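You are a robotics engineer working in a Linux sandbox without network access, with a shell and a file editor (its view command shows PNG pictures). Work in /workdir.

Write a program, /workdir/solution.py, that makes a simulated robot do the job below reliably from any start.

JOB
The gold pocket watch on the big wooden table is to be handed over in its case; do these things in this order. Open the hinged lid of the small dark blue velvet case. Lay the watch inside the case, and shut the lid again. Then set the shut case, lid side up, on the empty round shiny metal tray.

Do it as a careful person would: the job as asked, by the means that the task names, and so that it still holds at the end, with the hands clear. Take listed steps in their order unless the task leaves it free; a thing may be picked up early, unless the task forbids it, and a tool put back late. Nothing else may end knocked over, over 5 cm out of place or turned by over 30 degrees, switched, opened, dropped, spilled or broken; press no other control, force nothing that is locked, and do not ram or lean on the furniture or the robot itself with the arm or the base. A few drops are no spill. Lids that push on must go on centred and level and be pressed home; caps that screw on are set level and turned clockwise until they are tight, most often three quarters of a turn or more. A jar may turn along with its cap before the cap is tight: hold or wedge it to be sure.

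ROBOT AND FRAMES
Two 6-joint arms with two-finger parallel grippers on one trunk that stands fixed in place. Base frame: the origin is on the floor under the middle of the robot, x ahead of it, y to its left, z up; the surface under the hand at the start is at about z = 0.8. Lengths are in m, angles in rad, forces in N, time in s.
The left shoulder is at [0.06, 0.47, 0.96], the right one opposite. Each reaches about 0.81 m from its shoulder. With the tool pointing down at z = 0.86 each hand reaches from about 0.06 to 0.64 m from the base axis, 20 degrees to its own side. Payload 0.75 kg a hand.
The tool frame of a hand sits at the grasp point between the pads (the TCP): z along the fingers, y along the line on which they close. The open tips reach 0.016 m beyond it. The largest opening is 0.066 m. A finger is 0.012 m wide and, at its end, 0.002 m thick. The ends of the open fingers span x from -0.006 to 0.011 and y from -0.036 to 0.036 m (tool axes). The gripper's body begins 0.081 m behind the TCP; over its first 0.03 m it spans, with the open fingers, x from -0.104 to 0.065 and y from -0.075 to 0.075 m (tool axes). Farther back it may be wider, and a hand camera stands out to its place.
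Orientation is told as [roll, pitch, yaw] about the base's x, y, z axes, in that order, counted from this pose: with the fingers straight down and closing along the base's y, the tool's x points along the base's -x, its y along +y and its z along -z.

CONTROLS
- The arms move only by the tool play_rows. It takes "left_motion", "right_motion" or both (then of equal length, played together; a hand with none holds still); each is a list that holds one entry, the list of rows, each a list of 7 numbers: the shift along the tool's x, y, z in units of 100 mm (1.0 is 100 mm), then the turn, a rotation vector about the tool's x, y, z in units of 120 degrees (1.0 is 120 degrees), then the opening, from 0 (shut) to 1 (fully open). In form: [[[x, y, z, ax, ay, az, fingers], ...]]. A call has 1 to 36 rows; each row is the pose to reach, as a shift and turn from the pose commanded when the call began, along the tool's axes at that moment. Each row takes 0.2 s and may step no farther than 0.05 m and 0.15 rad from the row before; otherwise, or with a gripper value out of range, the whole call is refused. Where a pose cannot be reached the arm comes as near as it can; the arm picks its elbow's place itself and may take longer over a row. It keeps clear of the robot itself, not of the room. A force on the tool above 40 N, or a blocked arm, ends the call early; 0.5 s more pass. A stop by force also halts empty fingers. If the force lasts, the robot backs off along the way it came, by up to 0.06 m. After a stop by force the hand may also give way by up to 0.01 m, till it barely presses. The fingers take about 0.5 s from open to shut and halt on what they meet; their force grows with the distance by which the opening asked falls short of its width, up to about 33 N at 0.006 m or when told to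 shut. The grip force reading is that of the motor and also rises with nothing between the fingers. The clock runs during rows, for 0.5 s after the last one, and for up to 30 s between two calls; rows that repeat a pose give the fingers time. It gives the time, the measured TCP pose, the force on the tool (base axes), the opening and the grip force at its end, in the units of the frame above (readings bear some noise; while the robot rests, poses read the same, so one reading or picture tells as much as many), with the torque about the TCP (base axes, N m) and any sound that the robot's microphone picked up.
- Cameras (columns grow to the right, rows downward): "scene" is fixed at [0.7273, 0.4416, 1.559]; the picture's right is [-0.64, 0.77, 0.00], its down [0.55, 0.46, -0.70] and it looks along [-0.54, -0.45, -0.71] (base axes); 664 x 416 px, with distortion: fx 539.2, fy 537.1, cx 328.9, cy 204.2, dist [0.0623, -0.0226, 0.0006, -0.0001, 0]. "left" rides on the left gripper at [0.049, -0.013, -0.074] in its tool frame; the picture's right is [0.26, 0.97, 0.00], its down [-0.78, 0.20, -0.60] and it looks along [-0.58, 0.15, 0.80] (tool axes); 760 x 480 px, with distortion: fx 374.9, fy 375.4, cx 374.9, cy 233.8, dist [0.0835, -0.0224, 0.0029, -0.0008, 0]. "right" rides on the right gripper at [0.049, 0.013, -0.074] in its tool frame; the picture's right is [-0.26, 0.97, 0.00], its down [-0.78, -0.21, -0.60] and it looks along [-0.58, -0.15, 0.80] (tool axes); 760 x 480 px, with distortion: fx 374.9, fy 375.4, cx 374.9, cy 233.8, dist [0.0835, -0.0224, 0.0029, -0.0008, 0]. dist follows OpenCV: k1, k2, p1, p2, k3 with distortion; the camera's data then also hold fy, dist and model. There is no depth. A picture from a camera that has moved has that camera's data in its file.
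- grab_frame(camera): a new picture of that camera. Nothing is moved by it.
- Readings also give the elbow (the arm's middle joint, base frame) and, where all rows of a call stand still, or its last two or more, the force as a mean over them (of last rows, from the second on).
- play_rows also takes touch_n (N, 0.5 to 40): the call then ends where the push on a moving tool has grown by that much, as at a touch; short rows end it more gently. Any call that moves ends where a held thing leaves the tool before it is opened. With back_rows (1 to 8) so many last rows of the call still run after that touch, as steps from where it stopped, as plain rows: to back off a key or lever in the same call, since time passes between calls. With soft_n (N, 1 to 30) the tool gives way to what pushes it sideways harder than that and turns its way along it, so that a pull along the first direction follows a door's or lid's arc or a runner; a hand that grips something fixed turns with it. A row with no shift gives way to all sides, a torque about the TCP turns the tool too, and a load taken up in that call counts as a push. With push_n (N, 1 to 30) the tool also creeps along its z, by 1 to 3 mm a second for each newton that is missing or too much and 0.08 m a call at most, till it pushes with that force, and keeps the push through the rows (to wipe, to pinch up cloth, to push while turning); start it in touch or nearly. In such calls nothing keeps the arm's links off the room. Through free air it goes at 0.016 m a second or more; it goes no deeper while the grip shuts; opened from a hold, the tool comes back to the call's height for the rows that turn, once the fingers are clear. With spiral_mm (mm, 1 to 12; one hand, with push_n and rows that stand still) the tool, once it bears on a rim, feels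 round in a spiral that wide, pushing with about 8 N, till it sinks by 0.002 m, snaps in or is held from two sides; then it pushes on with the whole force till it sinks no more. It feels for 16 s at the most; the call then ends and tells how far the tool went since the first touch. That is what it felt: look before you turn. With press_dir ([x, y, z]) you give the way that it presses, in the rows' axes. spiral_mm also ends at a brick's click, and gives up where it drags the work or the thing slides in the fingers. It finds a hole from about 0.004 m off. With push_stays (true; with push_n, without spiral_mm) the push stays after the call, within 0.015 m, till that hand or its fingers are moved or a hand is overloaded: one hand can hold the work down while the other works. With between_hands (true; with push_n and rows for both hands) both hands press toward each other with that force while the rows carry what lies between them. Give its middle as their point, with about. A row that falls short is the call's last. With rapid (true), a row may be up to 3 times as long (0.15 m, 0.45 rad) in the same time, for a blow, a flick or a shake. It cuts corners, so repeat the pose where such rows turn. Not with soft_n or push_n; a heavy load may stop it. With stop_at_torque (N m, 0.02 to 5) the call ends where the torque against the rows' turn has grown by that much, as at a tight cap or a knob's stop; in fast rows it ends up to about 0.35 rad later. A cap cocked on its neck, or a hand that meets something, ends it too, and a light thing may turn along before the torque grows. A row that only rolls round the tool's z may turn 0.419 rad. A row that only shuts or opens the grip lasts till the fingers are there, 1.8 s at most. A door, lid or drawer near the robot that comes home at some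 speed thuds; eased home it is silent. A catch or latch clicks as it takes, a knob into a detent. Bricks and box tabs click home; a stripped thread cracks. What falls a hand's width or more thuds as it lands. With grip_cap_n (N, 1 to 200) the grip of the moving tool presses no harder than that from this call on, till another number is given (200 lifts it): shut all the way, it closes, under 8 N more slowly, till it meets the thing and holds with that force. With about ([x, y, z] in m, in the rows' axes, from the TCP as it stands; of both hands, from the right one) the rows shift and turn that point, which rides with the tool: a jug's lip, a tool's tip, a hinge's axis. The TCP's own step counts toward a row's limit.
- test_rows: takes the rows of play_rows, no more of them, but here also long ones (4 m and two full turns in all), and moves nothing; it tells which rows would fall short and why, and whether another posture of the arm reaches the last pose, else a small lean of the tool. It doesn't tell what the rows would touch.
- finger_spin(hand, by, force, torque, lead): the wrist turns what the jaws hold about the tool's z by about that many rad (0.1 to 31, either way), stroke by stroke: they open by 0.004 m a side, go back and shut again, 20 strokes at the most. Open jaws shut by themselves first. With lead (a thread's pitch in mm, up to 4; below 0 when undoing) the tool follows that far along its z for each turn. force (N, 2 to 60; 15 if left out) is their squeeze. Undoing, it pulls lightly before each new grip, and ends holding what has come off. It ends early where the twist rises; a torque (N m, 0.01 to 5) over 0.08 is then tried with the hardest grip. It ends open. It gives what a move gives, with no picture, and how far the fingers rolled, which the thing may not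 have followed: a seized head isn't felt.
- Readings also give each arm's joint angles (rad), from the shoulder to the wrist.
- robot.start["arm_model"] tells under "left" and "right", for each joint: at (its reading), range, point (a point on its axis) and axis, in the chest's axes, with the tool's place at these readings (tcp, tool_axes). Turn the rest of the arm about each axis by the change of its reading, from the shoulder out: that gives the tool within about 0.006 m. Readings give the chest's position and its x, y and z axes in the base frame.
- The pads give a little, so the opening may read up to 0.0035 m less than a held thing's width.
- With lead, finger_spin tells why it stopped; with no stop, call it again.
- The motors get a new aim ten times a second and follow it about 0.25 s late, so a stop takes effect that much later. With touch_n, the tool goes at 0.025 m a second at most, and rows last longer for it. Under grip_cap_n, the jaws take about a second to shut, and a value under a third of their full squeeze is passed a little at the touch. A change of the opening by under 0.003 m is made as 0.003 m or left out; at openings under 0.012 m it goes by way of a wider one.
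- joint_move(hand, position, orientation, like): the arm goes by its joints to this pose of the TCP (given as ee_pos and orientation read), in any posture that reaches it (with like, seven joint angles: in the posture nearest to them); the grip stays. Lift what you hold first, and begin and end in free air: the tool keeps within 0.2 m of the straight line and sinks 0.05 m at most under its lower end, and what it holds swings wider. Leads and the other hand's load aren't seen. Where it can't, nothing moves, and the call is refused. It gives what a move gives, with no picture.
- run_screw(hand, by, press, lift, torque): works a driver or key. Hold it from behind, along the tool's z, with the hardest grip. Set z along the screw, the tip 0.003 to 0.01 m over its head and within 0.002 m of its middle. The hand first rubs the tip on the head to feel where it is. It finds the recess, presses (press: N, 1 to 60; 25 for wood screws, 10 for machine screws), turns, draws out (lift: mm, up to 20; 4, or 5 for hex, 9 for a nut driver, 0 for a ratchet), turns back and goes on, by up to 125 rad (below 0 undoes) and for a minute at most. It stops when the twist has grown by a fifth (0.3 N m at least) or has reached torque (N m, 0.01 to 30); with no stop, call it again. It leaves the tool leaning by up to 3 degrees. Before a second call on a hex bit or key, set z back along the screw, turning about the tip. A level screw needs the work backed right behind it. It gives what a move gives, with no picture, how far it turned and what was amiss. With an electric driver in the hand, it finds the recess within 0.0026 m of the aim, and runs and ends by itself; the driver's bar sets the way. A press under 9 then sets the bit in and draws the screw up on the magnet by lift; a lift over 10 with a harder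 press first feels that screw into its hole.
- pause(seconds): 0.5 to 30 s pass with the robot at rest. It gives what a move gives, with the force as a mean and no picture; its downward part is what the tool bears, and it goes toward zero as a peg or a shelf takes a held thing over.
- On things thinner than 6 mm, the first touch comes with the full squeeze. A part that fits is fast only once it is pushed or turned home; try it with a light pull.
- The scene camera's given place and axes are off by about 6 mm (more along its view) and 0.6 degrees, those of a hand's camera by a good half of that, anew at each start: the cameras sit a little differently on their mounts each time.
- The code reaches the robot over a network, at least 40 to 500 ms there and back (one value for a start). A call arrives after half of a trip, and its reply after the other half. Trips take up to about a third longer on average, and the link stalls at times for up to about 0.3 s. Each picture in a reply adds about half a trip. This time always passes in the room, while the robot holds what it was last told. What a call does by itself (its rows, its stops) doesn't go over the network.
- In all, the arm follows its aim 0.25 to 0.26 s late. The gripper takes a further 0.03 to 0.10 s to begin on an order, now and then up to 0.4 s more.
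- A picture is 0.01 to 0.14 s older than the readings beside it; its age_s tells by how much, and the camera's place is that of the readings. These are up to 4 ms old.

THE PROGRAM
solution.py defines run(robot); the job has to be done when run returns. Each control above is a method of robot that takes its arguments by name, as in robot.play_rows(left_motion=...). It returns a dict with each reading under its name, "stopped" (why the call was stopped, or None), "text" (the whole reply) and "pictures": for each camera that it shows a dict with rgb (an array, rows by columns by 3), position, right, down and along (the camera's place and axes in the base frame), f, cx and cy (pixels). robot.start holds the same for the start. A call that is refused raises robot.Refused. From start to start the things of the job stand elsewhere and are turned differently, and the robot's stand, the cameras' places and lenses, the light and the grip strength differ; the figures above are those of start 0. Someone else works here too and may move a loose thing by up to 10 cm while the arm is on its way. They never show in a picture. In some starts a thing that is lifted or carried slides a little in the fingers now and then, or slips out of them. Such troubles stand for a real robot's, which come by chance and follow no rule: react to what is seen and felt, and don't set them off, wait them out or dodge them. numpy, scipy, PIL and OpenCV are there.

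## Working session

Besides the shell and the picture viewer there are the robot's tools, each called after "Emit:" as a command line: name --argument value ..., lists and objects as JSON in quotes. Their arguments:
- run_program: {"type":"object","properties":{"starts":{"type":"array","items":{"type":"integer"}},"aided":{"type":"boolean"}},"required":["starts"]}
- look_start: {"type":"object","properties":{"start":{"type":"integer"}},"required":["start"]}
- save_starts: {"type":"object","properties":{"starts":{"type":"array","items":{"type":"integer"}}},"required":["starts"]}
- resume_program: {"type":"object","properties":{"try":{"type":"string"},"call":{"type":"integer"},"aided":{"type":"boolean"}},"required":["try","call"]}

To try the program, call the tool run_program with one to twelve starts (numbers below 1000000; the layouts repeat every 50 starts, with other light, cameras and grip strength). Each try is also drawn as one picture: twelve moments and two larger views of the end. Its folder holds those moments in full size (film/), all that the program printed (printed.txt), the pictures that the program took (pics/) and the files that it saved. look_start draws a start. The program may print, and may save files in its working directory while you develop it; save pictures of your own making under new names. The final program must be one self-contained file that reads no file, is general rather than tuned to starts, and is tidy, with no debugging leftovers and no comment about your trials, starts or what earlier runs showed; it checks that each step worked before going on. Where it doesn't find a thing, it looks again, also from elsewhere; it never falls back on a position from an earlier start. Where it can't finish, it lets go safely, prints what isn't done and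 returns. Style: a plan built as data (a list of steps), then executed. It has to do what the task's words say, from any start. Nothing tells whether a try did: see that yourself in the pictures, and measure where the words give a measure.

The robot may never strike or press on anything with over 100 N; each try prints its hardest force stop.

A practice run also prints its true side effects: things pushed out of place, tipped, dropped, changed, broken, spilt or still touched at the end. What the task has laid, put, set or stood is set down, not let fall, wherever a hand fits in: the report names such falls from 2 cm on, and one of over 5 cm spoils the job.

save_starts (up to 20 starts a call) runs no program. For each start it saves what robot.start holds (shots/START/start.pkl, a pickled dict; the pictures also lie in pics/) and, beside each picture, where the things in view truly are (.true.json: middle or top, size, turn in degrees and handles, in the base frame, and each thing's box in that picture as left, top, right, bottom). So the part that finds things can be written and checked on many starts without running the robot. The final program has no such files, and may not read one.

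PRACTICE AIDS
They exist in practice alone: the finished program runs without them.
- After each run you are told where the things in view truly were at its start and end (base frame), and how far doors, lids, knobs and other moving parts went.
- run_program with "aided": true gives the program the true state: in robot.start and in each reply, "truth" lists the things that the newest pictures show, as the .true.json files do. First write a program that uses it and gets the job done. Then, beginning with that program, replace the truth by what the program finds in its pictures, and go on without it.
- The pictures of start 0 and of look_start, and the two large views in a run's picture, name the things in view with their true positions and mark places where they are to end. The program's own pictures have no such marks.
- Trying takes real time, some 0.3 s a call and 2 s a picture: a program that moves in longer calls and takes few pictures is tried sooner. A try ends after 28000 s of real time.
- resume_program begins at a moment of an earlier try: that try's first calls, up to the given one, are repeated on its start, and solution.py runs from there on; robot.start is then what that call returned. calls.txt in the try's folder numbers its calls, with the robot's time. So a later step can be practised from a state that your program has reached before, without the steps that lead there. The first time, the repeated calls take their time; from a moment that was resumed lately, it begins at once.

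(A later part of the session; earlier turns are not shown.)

View /workdir/v/b.png

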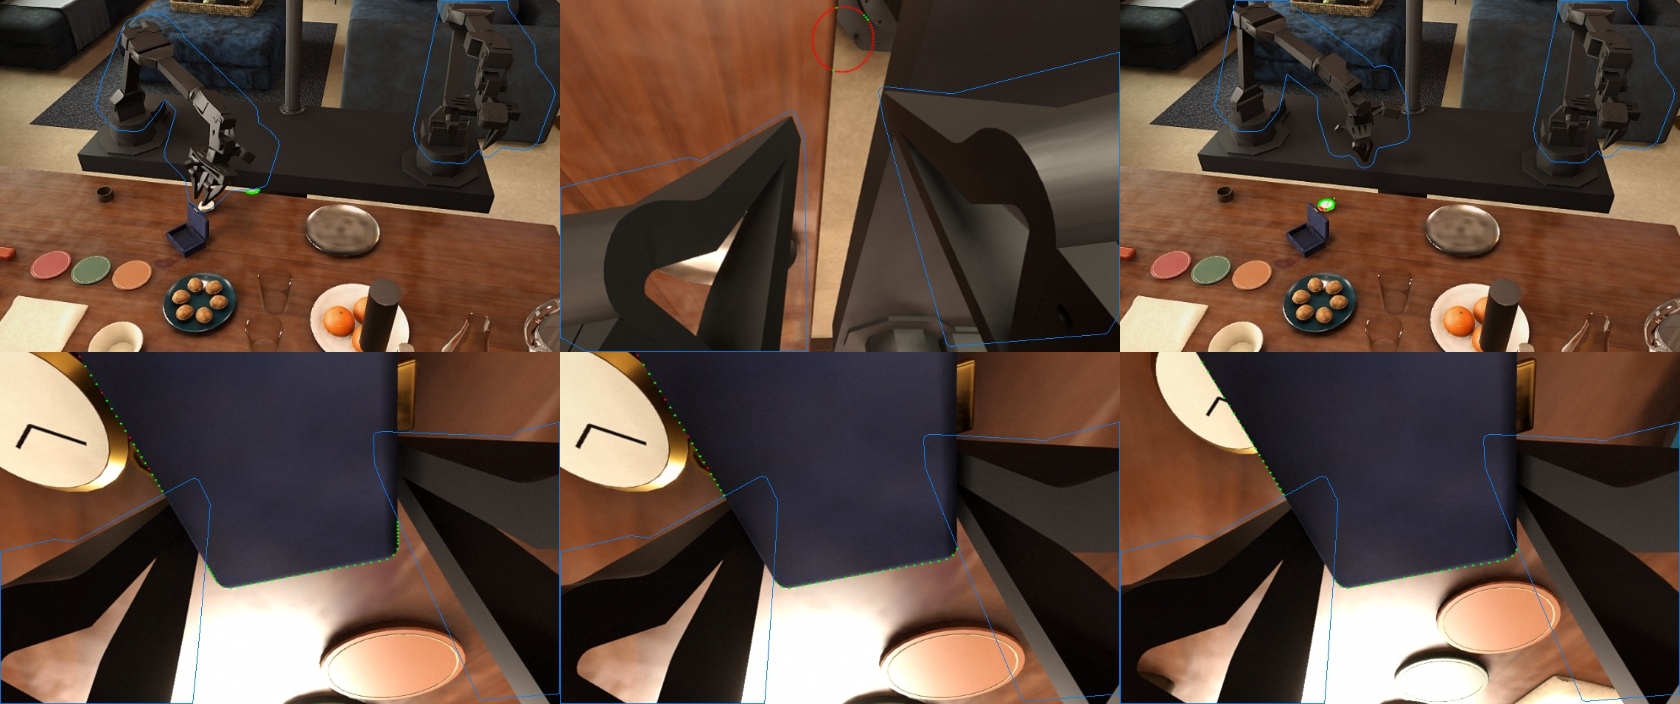

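```bash
cd /workdir && ls && wc -l src/*.py && cat build.sh
```

```text
an.py
an10.py
an11.py
an12.py
an13.py
an14.py
an15.py
an16.py
an2.py
an3.py
an4.py
an5.py
an6.py
an7.py
an8.py
an9.py
audit.py
build.sh
c1.py
c2.py
c3.py
c4.py
dist.py
e1.py
e2.py
e3.py
e4.py
ed.py
f1.py
f2.py
f3.py
f4.py
fingfit.py
lg.py
lib0.py
mont.py
old
pert.py
pics
reg.py
rp.py
runs
shots
solution.py
src
start0
summ.py
t1.py
t2.py
t3.py
t4.py
t5.py
t6.py
tr.py
trace.txt
v
vis0.py
w1.py
w2.py
   245 src/a_base.py
   276 src/b_arm.py
   526 src/c_see.py
   279 src/d_plan.py
   606 src/e_job.py
    38 src/x_exp1.py
    50 src/x_exp2.py
    19 src/x_exp3.py
   109 src/z_dev.py
  2148 total
#!/bin/bash
# usage: build.sh file...   (parts after the core)
cd /workdir/src; cat a_base.py b_arm.py c_see.py "$@" > ../solution.py; python3 -c "import ast;ast.parse(open('../solution.py').read())"
```

```bash
cd /workdir && cat src/e_job.py
```

```text
# ---------------------------------------------------------------- the job

Hold = namedtuple("Hold", "load arm grasp width")

PARKED = np.array([0.0, -0.45, 2.0, 0.0, 1.57, 0.0])
# Spreads of a thing's position, tilts, yaw and lid angle.
FLAT = [0.02, 0.02, 0.0003, 0.002, 0.002, 0.3, 0.15]
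ASKEW = [0.02, 0.02, 0.008, 0.2, 0.2, 0.3, 0.15]
IN_HAND = [0.003, 0.003, 0.003, 0.1, 0.1, 0.1]
UNTOUCHED = [0.0004, 0.0004, 0.0, 0.0, 0.0, 0.005]
NUDGED = [0.003, 0.003, 0.0, 0.0, 0.0, 0.04]
SHIFTED = [0.004, 0.004, 0.0, 0.0, 0.0, 0.06]
HANDLED = [0.004, 0.004, 0.0, 0.0, 0.0, 0.06, 0.08]


class Job:
    def __init__(self, robot):
        self.robot = robot
        self.belief = Belief()
        self.belief.assume("case", np.zeros(7), [1.0] * 6 + [0.001])
        self.arms = [Arm(robot, side, self.belief) for side in ("right", "left")]
        # The things whose place is known, whose facing is known, and that a hand has looked at.
        self.found, self.faced, self.inspected = set(), set(), set()
        self.table = Table(self.belief, self.found)
        self.planner = Planner(self.belief, self.arms, self.table)
        self.held = None
        self.surveyed = self.packed = self.clear = False
        self.setbacks = 0
        self.chance = np.random.default_rng(0)

    # -- looking

    def view(self, arm=None, picture=None):
        """A picture from the arm's hand, or else of the scene, with the arms blanked out."""
        camera = arm.side if arm else "scene"
        view = View(picture or self.robot.grab_frame(camera=camera)["pictures"][camera], arm)
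        for other in self.arms if arm is None else ():
            for body in arm_bodies(other):
                view.hide(view.pixels(self.belief, body), 6)
        return view

    def spread_at(self, name, values):
        """A thing lies flat on the table, unless it is on or against another."""
        touching = any(norm(values[:2] - self.belief[other][:2]) < RADII[name] + RADII[other] - 0.02
                       for other in self.found - {name})
        return ASKEW if touching else FLAT

    def track(self, name, view, trials):
        """The best fit near where a thing is believed to be. A trial is a spread and a leeway."""
        prior, best = self.belief.copy(), None
        for spread, leeway in trials:
            prior.loosen(name, spread)
            fit = Fit(prior, view, MODELS[name], leeway)
            if best is None or fit.rating > best.rating + 0.05:
                best = fit
            if best.rating > 0.88:
                break
        return best

    def search(self, name, view, least):
        """The best fit anywhere in a view that is rated over the least, or None."""
        model, fits = MODELS[name], []
        guesses = model.guesses(view, self.belief)
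        for askew in (False, True):
            for values in guesses:
                belief = self.belief.copy()
                belief.assume(name, values, ASKEW if askew else self.spread_at(name, values))
                fit = Fit(belief, view, model, 0.018)
                alike = np.abs(wrap(fit.belief[name][5:] - self.belief[name][5:])).max() < 0.3
                least_seen = 0.7 if askew else model.least_seen if alike else 0.5
                if fit.seen > least_seen and fit.rating > max(model.needed_share(view, fit.belief), least):
                    fits.append(fit)
            if fits:
                best = max(fit.share for fit in fits) if name == "case" else 0.0
                return next(fit for fit in fits if fit.share > best - 0.1)
        return None

    def reconciled(self, name, view, anew):
        """A fit that blames the cameras for where a thing was found, if their errors allow that."""
        prior = self.belief.copy()
        prior.loosen(name, UNTOUCHED)
        fit = Fit(prior, view, MODELS[name], 0.003, anew.belief)
        return fit if fit.rating > anew.rating - 0.08 else None

    def look(self, name, view, widely=True):
        """Updates the belief of a thing. True if it is seen, False if it is gone, None if it is out of view."""
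        if self.held:
            self.follow_load()
            for body in MODELS[self.held.load.name].bodies(self.belief[self.held.load.name]):
                view.hide(view.pixels(self.belief, body), 6)
        fit, missed, least = None, None, 0.0
        if name in self.found:
            fit = self.track(name, view, ((UNTOUCHED, 0.003), (UNTOUCHED, 0.01), (SHIFTED, 0.016)))
            missed, least = (False, fit.rating + 0.22) if fit.seen > 0.3 else (None, 0.8)
        anew = self.search(name, view, least) if widely and not (fit and fit.rating > 0.78) else None
        same = anew and name in self.found & self.inspected and self.reconciled(name, view, anew)
        if anew and not same:
            self.faced.discard(name)
        elif not (same or (fit and fit.rating > 0.5)):
            return missed
        self.belief.adopt((same or anew or fit).belief)
        self.found.add(name)
        if view.block != "scene":
            self.inspected.add(name)
        yaw = MODELS[name].facing(view, self.belief)
        if yaw is not None:
            self.belief.mean[self.belief.index[name][5]] = yaw
            self.faced.add(name)
        return True

    def vantages(self, name):
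        """Arms and stances from which to look for a thing, the likeliest first."""
        spots = [self.belief[name][:2]] if name in self.found else []
        for spot in spots + [(0.38, -0.25), (0.38, -0.05), (0.38, 0.2), (0.52, -0.2), (0.52, 0.1), (0.28, 0.0)]:
            for arm in sorted(self.arms, key=lambda arm: norm(arm.shoulder[:2] - spot))[:1]:
                for turned in (0.0, 1.2):
                    heading = np.arctan2(*(arm.shoulder[:2] - spot)[::-1]) + turned
                    yield arm, arm.within_reach(backed([*spot, TABLE, heading, 0.15], 0.17))

    def find(self, name):
        """Looks for a thing in the scene's picture, then with the arms away, then from the hands."""
        if self.look(name, self.view()):
            return
        for arm in self.idle_arms():
            self.park(arm)
        if self.look(name, self.view()):
            return
        for arm, stance in self.vantages(name) if not self.held else ():
            if np.isfinite(arm.strain(stance)):
                self.travel(arm, stance)
                if self.look(name, self.view(arm)):
                    return
        raise Setback(f"the {name} is not to be seen")

    def take_stock(self, *names):
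        """Makes sure of where these things are, and of what else is on the table."""
        for arm in self.idle_arms():
            self.rise(arm)
        view = self.view()
        seen = {name: self.look(name, view) for name in MODELS if name != "watch" or not self.packed}
        self.table.survey(view)
        for name in names:
            if seen[name] is False or name not in self.found:
                self.find(name)

    def keep_in_sight(self, name, view, goal, closely):
        """Looks from the hand, or else from the scene, and tells of a thing that has been moved."""
        before = goal()
        seen = self.look(name, view)
        if not seen and not closely:
            seen = self.look(name, self.view())
        if seen is False or (closely and not seen):
            self.found.discard(name)
            raise Setback(f"the {name} does not show where it was")
        change = before.twist_to(goal())
        if norm(change[:3]) > 0.04 or norm(change[3:]) > 0.35:
            raise Setback(f"the {name} is not as it was")

    # -- moving the empty hands

    def idle_arms(self):
        return [arm for arm in self.arms if not (self.held and self.held.arm is arm)]

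    def rise(self, arm):
        """Draws the hand back along its fingers, and up."""
        stance = arm.stance
        if stance[2] < CRUISE - 0.02:
            clear = arm.within_reach(backed(stance, np.clip(TABLE + 0.05 - stance[2], 0.0, 0.05)))
            high = arm.within_reach(np.r_[clear[:2], CRUISE, clear[3], 0.5 * clear[4]])
            arm.follow(line(arm.pose, stance_pose(clear)) + line(stance_pose(clear), stance_pose(high)), 0.12)

    def glide(self, arm, posture):
        """Goes by the joints, high over the table."""
        self.rise(arm)
        share = np.linspace(0, 1, 16)[:, None]
        path = arm.q + share * (posture - arm.q)
        while True:
            heights = [arm.pose_at(q).apply(TIP)[2] for q in path]
            if min(heights) > min(heights[0], heights[-1], CRUISE) - 0.003:
                return arm.run(path[1:], 0.3)
            path[:, 1:2] -= 0.03 * np.sin(np.pi * share)

    def park(self, arm):
        if np.abs(arm.q - PARKED).max() > 0.1:
            self.glide(arm, PARKED)

    def travel(self, arm, stance):
        for other in self.arms:
            if other is not arm:
                self.park(other)
        self.glide(arm, arm.postures(stance))

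    def hover(self, arm, goal):
        """Goes to where the fingers point at a goal from high above it."""
        stance, options = stance_of(goal), []
        height = max(CRUISE - stance[2], 0.06)
        for kept in (1.0, 0.5, 0.0):
            lean = kept * stance[4]
            wanted = backed(np.r_[stance[:4], lean], height / np.cos(lean))
            able = arm.within_reach(wanted)
            options.append((arm.strain(able) + 50 * norm(able - wanted) - 0.5 * kept, able))
        cost, stance = min(options, key=lambda option: option[0])
        if not np.isfinite(cost):
            raise Setback(f"the {arm.side} arm cannot get over its goal")
        self.travel(arm, stance)

    def close_in(self, arm, name, goal, stages, opening):
        """Brings the open fingers to a goal on a thing, in stages, with a look before each."""
        if norm(arm.pose.p - goal().p) > stages[0] + 0.01 or abs(wrap(arm.stance - stance_of(goal()))[3]) > 0.5:
            self.hover(arm, goal())
            self.keep_in_sight(name, self.view(arm), goal, False)
            arm.opening = opening
            arm.slide(stance_pose(arm.within_reach(stance_of(goal().backed(stages[0])))))
            self.keep_in_sight(name, self.view(arm), goal, True)
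        arm.opening = opening
        for distance, tries, within in ((stages[1], 6, 0.0012), (0.0, 2, 0.002)):
            for _ in range(tries):
                arm.slide(goal().backed(distance), 0.06)
                self.keep_in_sight(name, self.view(arm), goal, True)
                miss = goal().backed(distance).local(arm.pose.p)
                if norm(miss * [0.6, 1.0, 0.3 if distance else 1.0]) < within:
                    break

    # -- carrying

    def follow_load(self):
        self.belief.assume(self.held.load.name, pose_values(self.held.arm.pose @ self.held.grasp), IN_HAND)

    def still_holds(self):
        """Whether a load is in the fingers. One that has left them will have to be looked for."""
        if self.held and abs(self.held.arm.width - self.held.width) > 0.004:
            self.follow_load()
            self.found.discard(self.held.load.name)
            self.held = None
        return bool(self.held)

    def check_hold(self):
        """Makes sure that the load is still held, and measures how it sits. Gives the hand's view."""
        load, arm, grasp, _ = self.held
        if not self.still_holds():
            raise Setback(f"the {load.name} has left the fingers")
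        self.follow_load()
        view = self.view(arm)
        fit = self.track(load.name, view, ((UNTOUCHED, 0.0015), (UNTOUCHED, 0.005), (IN_HAND, 0.018)))
        for sunk in (0.01, 0.02, 0.03) if fit.rating < 0.7 and load is CASE else ():
            self.belief.assume(load.name, pose_values((arm.pose @ grasp).raised(-sunk)), IN_HAND)
            lower = self.track(load.name, view, ((IN_HAND, 0.008),))
            fit = lower if lower.rating > fit.rating + 0.15 else fit
        if fit.rating < 0.35:
            self.put_down()
            raise Setback(f"the {load.name} does not show between the fingers")
        values = fit.belief[load.name]
        yaw = MODELS[load.name].facing(view, fit.belief) if load is WATCH else None
        values[5] = values[5] if yaw is None else yaw
        tool = view.camera(fit.belief) @ view.mount.inverse()
        self.held = self.held._replace(grasp=tool.inverse() @ thing_pose(values))
        self.follow_load()
        if self.held.grasp.local(TIP)[2] > load.highest_hold:
            self.put_down()
            raise Setback(f"the {load.name} has slid down in the fingers")
        return view

    def pick(self, load, arm, grip):
        def goal():
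            return self.belief.pose(load.name) @ stance_pose(grip)

        self.close_in(arm, load.name, goal, np.array(load.stages) / np.cos(grip[4]), load.opening)
        if not arm.take(load.width, load.force):
            self.belief.loosen(load.name, SHIFTED)
            raise Setback(f"the fingers did not take the {load.name} as they should")
        self.held = Hold(load, arm, arm.pose.inverse() @ self.belief.pose(load.name), arm.width)
        self.check_hold()

    def lift(self):
        """Raises the load to where it is carried."""
        arm, name = self.held.arm, self.held.load.name
        self.follow_load()
        lowest = min(body[:, 2].min() for body in MODELS[name].bodies(self.belief[name]))
        if lowest < CARRY - 0.008:
            arm.slide(stance_pose(arm.within_reach(raised(arm.stance, CARRY - lowest))), 0.05, free=False)
        self.check_hold()

    def carry(self, place, holder):
        """Takes the load to above a place, which may be on another thing; looks at that on the way."""
        load, arm, grasp, _ = self.held
        for other in self.arms:
            if other is not arm:
                self.park(other)
        end = stance_of(place_pose(np.r_[place[:2], CARRY, place[3]]) @ grasp.inverse())
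        points = np.r_[hand_points(load.width), grasp.apply(load.outline)]
        path = self.planner.route(arm, arm.stance, arm.within_reach(end), points, load.name)
        far = np.count_nonzero(np.maximum.accumulate(norm(path[::-1, :2] - end[:2], axis=1)) > 0.09)
        if holder and far > 3:
            arm.follow([stance_pose(stance) for stance in path[1:far]], 0.12)
            self.keep_in_sight(holder, self.view(arm), lambda: self.belief.pose(holder), False)
            path = path[far - 1:]
        arm.follow([stance_pose(stance) for stance in path[1:]], 0.1)

    def set_down(self, place, holder):
        """Lowers the load onto a place, looking at it and at what takes it, and lets go."""
        arm, snug = self.held.arm, holder == "case"

        def frame():
            return self.belief.pose(holder) if holder else Pose(np.zeros(3), np.eye(3))

        within_holder = frame().inverse() @ place_pose(place)

        def observe():
            """Where the load is, and where it is to rest."""
            view = self.check_hold()
            if holder:
                self.keep_in_sight(holder, view, frame, snug)
            return arm.pose @ self.held.grasp, frame() @ within_holder

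        here, there = observe()
        height, tries = (0.021, 6) if snug else (0.012, 1)
        for _ in range(tries):
            goal = there.raised(height) @ self.held.grasp.inverse()
            if snug and stance_of(goal)[4] < 0.0:
                raise Setback("the watch has tipped in the fingers")
            arm.slide(goal, 0.05)
            here, there = observe()
            if norm((there.raised(height).p - here.p) * [1.0, 1.0, 0.2]) < 0.0009:
                break
        # A load that touches swings between the pads, so the hand keeps its attitude.
        attitude = (there @ self.held.grasp.inverse()).R
        for depth in np.linspace(0.001, 0.003, 7 if snug else 3):
            aim = way_into_case(here, there.p - depth * UP) if snug else there.p - depth * UP
            arm.slide(Pose(aim - attitude @ self.held.grasp.p, attitude), 0.03, free=False)
            if snug:
                self.belief.loosen(holder, NUDGED)
            here, there = observe()
            if here.p[2] - there.p[2] < 0.0012:
                break
        if snug and here.tilt > 0.2:
            raise Setback("the watch has caught on the case's rim")
        self.let_go()

    def put_down(self):
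        """Sets the load down on whatever is right under it."""
        self.follow_load()
        arm, name = self.held.arm, self.held.load.name
        points = np.concatenate(MODELS[name].bodies(self.belief[name]))
        gap = (points[:, 2] - TABLE - self.table.heights([name])[self.table.cells(points)]).min()
        arm.slide(arm.pose.raised(-max(gap, 0.0)), 0.03, free=False)
        self.let_go()

    def let_go(self):
        load, arm = self.held.load, self.held.arm
        self.follow_load()
        values = self.belief[load.name][:6]
        spread = self.spread_at(load.name, values)
        if spread is FLAT:
            values[2:5] = TABLE, 0.0, 0.0
        self.belief.assume(load.name, values, [0.004, 0.004, *spread[2:5], 0.1])
        self.held = None
        self.found.add(load.name)
        arm.grip(min(load.width + 0.007, FULL_OPENING))
        arm.slide(stance_pose(arm.within_reach(backed(arm.stance, 0.045))), 0.05, free=False)
        self.look(load.name, self.view(arm))

    def choose_move(self, load, goal, relay=True):
        if self.held:
            self.follow_load()
            starts = [(self.held.arm, stance_of(self.held.grasp.inverse())[None], np.zeros(1))]
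        else:
            source = self.belief.place(load.name)[None]
            starts = [(arm, load.grips, self.planner.holding_costs(arm, load, source, load.grips)[0]
                       + 0.3 * self.setbacks * self.chance.random(len(load.grips))) for arm in self.arms]
        return self.planner.best_move(load, goal, starts, relay)

    def bring(self, load, goal, holder=None, relay=True):
        """Takes a thing to a goal, by way of places on the table where one grip cannot do it."""
        for _ in range(3):
            if not self.held:
                move = self.choose_move(load, goal, relay)
                if move.arm is None:
                    raise Setback(f"the {load.name} is out of reach")
                self.pick(load, move.arm, move.grip)
            self.lift()
            if holder:
                self.look(holder, self.view())
            move = self.choose_move(load, goal, relay)
            if move.arm is None:
                raise Setback(f"there is no place for the {load.name}")
            self.carry(move.place, holder if move.final else None)
            self.set_down(move.place, holder if move.final else None)
            if move.final:
                return
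            self.rise(move.arm)
        raise Setback(f"the {load.name} has not got to its place")

    # -- the lid

    def lid_costs(self, place):
        return [self.planner.working_costs(arm, place[None], LID_STANCES)[0] for arm in self.arms]

    def find_tab(self):
        """Looks at a long side of the shut case, to learn which of them has the tab."""
        options = []
        for flip in (0.0, np.pi):
            for lean in (0.25, 0.45):
                stance = placed(self.belief.place("case") + [0, 0, 0, flip], backed([0.03, 0.0, 0.02, 0.0, lean], 0.1))
                options += [(arm.strain(stance) - lean + self.setbacks * self.chance.random(), arm, stance)
                            for arm in self.arms]
        for cost, arm, stance in sorted(options, key=lambda option: option[0]):
            if "case" not in self.faced and np.isfinite(cost):
                self.travel(arm, stance)
                self.look("case", self.view(arm))

    def swing_lid(self, target):
        """Pinches the tab and takes the lid round, in strokes with a fresh grip for each."""
        costs = self.lid_costs(self.belief.place("case"))
        if not np.isfinite(min(costs)):
            raise Setback("the lid is out of reach")
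        arm = self.arms[int(np.argmin(costs))]
        for strokes in range(int(abs(target - self.belief.lid) / LID_STROKE) + 1, 0, -1):
            end = self.belief.lid + (target - self.belief.lid) / strokes
            pinch = tab_pinch(min(self.belief.lid, end))
            self.close_in(arm, "case", lambda: self.belief.pose("case") @ lid_frame(self.belief.lid) @ pinch,
                          (0.055, 0.022), TAB_OPENING)
            if not arm.take(2 * TAB_HALF[1], 10):
                self.belief.loosen("case", HANDLED)
                raise Setback("the fingers did not take the tab")
            self.belief.loosen("case", HANDLED if self.belief.lid > 0.1 else NUDGED)
            self.look("case", self.view(arm), widely=False)
            case, angle = self.belief.pose("case"), self.belief.lid
            hold = (case @ lid_frame(angle)).inverse() @ arm.pose
            self.belief.loosen("case", HANDLED)
            try:
                arm.follow([case @ lid_frame(step) @ hold for step in np.linspace(angle, end, 9)[1:]], 0.05, False)
            finally:
                tab = case.local((arm.pose @ hold.inverse()).apply(TAB)) - HINGE
                self.belief.lid = np.arctan2(tab[2], tab[0]) - np.arctan2(*(TAB - HINGE)[[2, 0]])
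            arm.grip(TAB_OPENING)
            arm.slide(arm.pose.backed(0.025), 0.06, free=False)
            self.keep_in_sight("case", self.view(arm), lambda: self.belief.pose("case"), True)

    # -- the steps

    def find_things(self):
        for arm in self.arms:
            self.view(arm, self.robot.start["pictures"][arm.side])
            arm.swing(arm.command)
        self.take_stock()
        for arm in self.arms:
            self.park(arm)
        self.take_stock(*MODELS)
        self.surveyed = True

    def open_lid(self):
        if not self.held:
            self.take_stock("case")
            self.find_tab()
        if self.held or (self.belief.lid < 0.1 and self.case_stands_badly()):
            self.bring(CASE, self.planner.to_bench, relay=False)
        self.swing_lid(LID_OPEN)

    def case_stands_badly(self):
        """Whether the lid would be so much easier to work elsewhere that the case is worth moving."""
        gain = self.planner.bench_costs(self.belief.place("case")[None])[0] - Planner.RELAY
        return gain > 0 and gain > self.choose_move(CASE, self.planner.to_bench, relay=False).cost

    def lay_watch(self):
        if not self.held:
            self.take_stock("case", "watch")
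        elif "case" not in self.found:
            self.find("case")
        if not self.lid_is_open():
            return
        if self.held or not self.watch_lies_inside():
            self.bring(WATCH, self.planner.into_case, "case")
        self.look_into_case()

    def look_into_case(self):
        stance = placed(self.belief.place("case"), np.array([0.005, 0.0, 0.065, 0.0, 0.1]))
        costs = [arm.strain(arm.within_reach(stance)) + 20 * norm(arm.stance[:3] - stance[:3]) for arm in self.arms]
        arm = self.arms[int(np.argmin(costs))]
        if norm(arm.stance[:3] - stance[:3]) > 0.04:
            self.hover(arm, stance_pose(stance))
        arm.slide(stance_pose(arm.within_reach(stance)))
        view = self.view(arm)
        self.belief.loosen("case", HANDLED)
        self.belief.loosen("watch", IN_HAND)
        if not (self.look("case", view) and self.look("watch", view) and self.watch_lies_inside()):
            raise Setback("the watch does not lie in the case")
        self.packed = True
        self.found.discard("watch")

    def shut_lid(self):
        if self.setbacks:
            self.take_stock("case")
        self.swing_lid(0.0)

    def deliver_case(self):
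        if not self.held:
            self.take_stock("case", "tray")
            self.find_tab()
        elif "tray" not in self.found:
            self.find("tray")
        if self.lid_is_shut():
            self.bring(CASE, self.planner.to_tray, "tray")
        elif self.belief.lid > 0.2:
            self.packed = False

    def withdraw(self):
        for arm in self.arms:
            self.park(arm)
        self.take_stock()
        self.clear = self.lid_is_shut() and self.case_is_on_tray()

    # -- their checks

    def things_are_found(self):
        return self.surveyed

    def lid_is_open(self):
        return self.packed or self.belief.lid > LID_OPEN - 0.12

    def watch_lies_inside(self):
        watch = self.belief.pose("case").inverse() @ self.belief.pose("watch")
        return np.all(np.abs(watch.p - CASE_FLOOR * UP) < [0.005, 0.02, 0.003]) and watch.tilt < 0.12

    def watch_is_packed(self):
        return self.packed

    def lid_is_shut(self):
        return self.packed and self.belief.lid < 0.035

    def case_is_on_tray(self):
        case = self.belief.pose("tray").inverse() @ self.belief.pose("case")
        return not self.held and norm(case.p[:2]) < 0.032 and case.tilt < 0.12

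    def hands_are_clear(self):
        return self.clear

    # -- setbacks

    def take_step(self, step):
        if self.still_holds() and self.held.load is not step.load:
            self.put_aside()
        step.act(self)

    def put_aside(self):
        """Sets the load on a free place of the table, or failing that, right where it is."""
        attempt("putting aside", self.bring, self.held.load, self.planner.to_table(self.held.load), None, False)
        if self.still_holds():
            self.put_down()

    def recover(self, give_up=False):
        """Notes a load that is lost, puts down one that gives trouble, and draws the empty hands away."""
        self.setbacks += 1
        if self.still_holds() and (give_up or self.setbacks % 3 == 0):
            self.put_aside()
        for arm in self.idle_arms():
            if arm.opening < arm.width - 0.002 or arm.opening == 0:
                arm.grip(min(arm.width + 0.012, FULL_OPENING))
            if give_up:
                self.park(arm)
            else:
                self.rise(arm)


# ---------------------------------------------------------------- the plan

# A step has a name, the thing that it may carry, what it does, and the check of its result.
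Step = namedtuple("Step", "name load act check")

PLAN = [
    Step("find the case, the watch and the tray", None, Job.find_things, Job.things_are_found),
    Step("open the lid", CASE, Job.open_lid, Job.lid_is_open),
    Step("lay the watch in the case", WATCH, Job.lay_watch, Job.watch_is_packed),
    Step("shut the lid", None, Job.shut_lid, Job.lid_is_shut),
    Step("set the case on the tray", CASE, Job.deliver_case, Job.case_is_on_tray),
    Step("take the hands away", None, Job.withdraw, Job.hands_are_clear),
]
MOST_TRIES = 12


def attempt(label, action, *arguments):
    """Tells whether an action went through. A picture whose fit cannot be worked out is a setback, too."""
    try:
        action(*arguments)
    except (Setback, np.linalg.LinAlgError, cv2.error) as setback:
        print(f"{label}: {setback}")
        return False
    return True


def run(robot):
    """Always takes the first step whose result is not there, so what comes undone is done again."""
    job, tries = Job(robot), Counter()
    while True:
        undone = [step for step in PLAN if not step.check(job)]
        if not undone:
            print("Done: the watch is in its shut case on the tray.")
            return
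        step = undone[0]
        if tries[step.name] == MOST_TRIES:
            attempt("letting go", job.recover, True)
            print("Not done:", "; ".join(step.name for step in undone))
            return
        job.setbacks = tries[step.name]
        tries[step.name] += 1
        if not attempt(step.name, job.take_step, step):
            attempt("recovering", job.recover)
```

```bash
cd /workdir && cat rp.py | head -80; ls runs | tail -30; ls runs/016_start366* ; cat tr.py | head -60
```

```text
"""replay helpers: load a run's log; rebuild views"""
import pickle,sys,numpy as np,cv2,types
def core(parts=('a_base','b_arm','c_see','d_plan','e_job')):
    m=types.ModuleType('S'); exec(compile(''.join(open(f'/workdir/src/{p}.py').read() for p in parts),'S','exec'),m.__dict__); return m
class Rob:
    def __init__(s,start): s.start=start
def load(run):
    start,log=pickle.load(open(run+'/log.pkl','rb')); return start,log
def pic(log,n):
    r=log[n-1][2]; (c,p),=r['pictures'].items(); return c,{**p,'rgb':cv2.imdecode(p['rgb'],-1)}
def truth(log,n): return {t['name']:t for t in log[n-1][2].get('truth') or []}
def view_at(S,job,log,n):
    for k in range(n-1,-1,-1):
        if 'right_ee_pos' in log[k][2]:
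            for a in job.arms: a.take_readings(log[k][2])
            break
    c,p=pic(log,n)
    return job.view(None if c=='scene' else [a for a in job.arms if a.side==c][0],p)
def job_of(S,start):
    job=S.Job(Rob(start))
    for a in job.arms: job.view(a,start['pictures'][a.side])
    return job
014_start27
014_start28
014_start29
014_start30
014_start31
014_start32
015_start15
015_start21
015_start30
015_start33
015_start34
015_start35
015_start36
015_start37
015_start38
015_start39
015_start50
015_start51
016_start153
016_start204
016_start21
016_start257
016_start311
016_start366
016_start37
016_start418
016_start472
016_start50
016_start529
016_start575
calls.txt
d003_scene_case.jpg
d003_scene_tray.jpg
d003_scene_watch.jpg
d006_scene_case.jpg
d006_scene_tray.jpg
d006_scene_watch.jpg
d007_scene_case.jpg
d007_scene_tray.jpg
d007_scene_watch.jpg
d009_right_case.jpg
d011_right_case.jpg
d013_right_case.jpg
d015_right_case.jpg
d017_right_case.jpg
d019_right_case.jpg
d024_scene_case.jpg
d024_scene_tray.jpg
d024_scene_watch.jpg
d026_right_case.jpg
d028_right_case.jpg
d030_right_case.jpg
d032_right_case.jpg
d034_right_case.jpg
d036_right_case.jpg
d042_right_case.jpg
d044_scene_case.jpg
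d044_scene_tray.jpg
d044_scene_watch.jpg
d046_right_case.jpg
d048_right_case.jpg
d050_right_case.jpg
d052_right_case.jpg
d054_right_case.jpg
d056_right_case.jpg
d058_right_case.jpg
d060_right_case.jpg
d062_right_case.jpg
d065_right_case.jpg
d068_right_case.jpg
d070_right_case.jpg
d072_right_case.jpg
d074_right_case.jpg
d076_right_case.jpg
d080_right_case.jpg
d082_right_case.jpg
d084_right_case.jpg
d086_right_case.jpg
d090_right_case.jpg
d091_scene_case.jpg
d091_scene_tray.jpg
d091_scene_watch.jpg
d093_right_watch.jpg
d095_right_watch.jpg
d097_right_watch.jpg
d099_right_watch.jpg
d101_right_watch.jpg
d103_right_watch.jpg
d104_scene_case.jpg
d106_right_case.jpg
d108_right_case.jpg
d108_right_watch.jpg
d110_right_case.jpg
d110_right_watch.jpg
d112_right_case.jpg
d112_right_watch.jpg
d114_right_case.jpg
d114_right_watch.jpg
d117_right_watch.jpg
d119_right_case.jpg
d119_right_watch.jpg
d121_right_case.jpg
d123_right_case.jpg
d125_right_case.jpg
d129_right_case.jpg
d131_right_case.jpg
d133_right_case.jpg
d135_right_case.jpg
d139_right_case.jpg
d141_scene_case.jpg
d141_scene_tray.jpg
d143_right_case.jpg
d145_right_case.jpg
d147_right_case.jpg
d149_right_case.jpg
d151_right_case.jpg
d153_right_case.jpg
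d154_scene_tray.jpg
d156_right_case.jpg
d158_right_case.jpg
d160_right_case.jpg
d163_right_case.jpg
d168_left_case.jpg
d170_left_case.jpg
d172_left_case.jpg
d174_left_case.jpg
d176_left_case.jpg
d178_left_case.jpg
d180_left_case.jpg
d182_left_case.jpg
d184_left_case.jpg
d186_left_case.jpg
d188_left_case.jpg
d190_left_case.jpg
d191_scene_tray.jpg
d193_left_tray.jpg
d194_scene_tray.jpg
d196_left_case.jpg
d196_left_tray.jpg
d197_scene_tray.jpg
d199_left_case.jpg
d199_left_tray.jpg
d200_scene_tray.jpg
d202_left_case.jpg
d202_left_tray.jpg
d203_scene_tray.jpg
d205_left_case.jpg
d205_left_tray.jpg
d206_scene_tray.jpg
d208_left_case.jpg
d208_left_tray.jpg
d209_scene_tray.jpg
d212_left_case.jpg
d216_scene_case.jpg
d216_scene_tray.jpg
film
film.png
log.pkl
pics
printed.txt
priors.pkl
solution.py
trace.txt
"""tr.py RUN a b [flags]  flags: m=moves l=looks s=structure q=joint misses"""
import sys,re,glob
run=glob.glob('/workdir/runs/'+sys.argv[1].replace('_','_start'))[0]; a,b=int(sys.argv[2]),int(sys.argv[3]); fl=sys.argv[4] if len(sys.argv)>4 else 'mls'
n=0
for l in open(run+'/trace.txt'):
    m=re.match(r' *(\d+) +(\d+) ( *)(.*)',l)
    if not m:
        if a<=n<=b: print(l.rstrip()[:200])
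        continue
    n=int(m[1]); t=m[4]
    if not a<=n<=b: continue
    kind='m' if t.startswith('>') else 'l' if t.startswith(('look','check')) else 's'
    if kind not in fl: continue
    if kind=='m':
        if 'q' not in fl: t=re.sub(r' q\[.*?\]','',t)
        t=re.sub(r'F\[ *\S+ +\S+ +(\S+) *\]',r'Fz\1',t)
    if kind=='l':
        if 'scene' in t and 'S' not in fl and 'True' in t: continue
        if 'p' not in fl: t=re.sub(r'(case|watch|tray) \[.*?\]',r'\1',t); t=re.sub(r' yaw\[.*?\]','',t)
        t=re.sub(r' tilt\[-?0\.\d -?0\.\d\]','',t).replace(' ttilt 0','').replace('True ','')
    print(n,re.sub(r'(?<![0-9])0\.','.',t.replace('right','R').replace('left','L')).strip())
```

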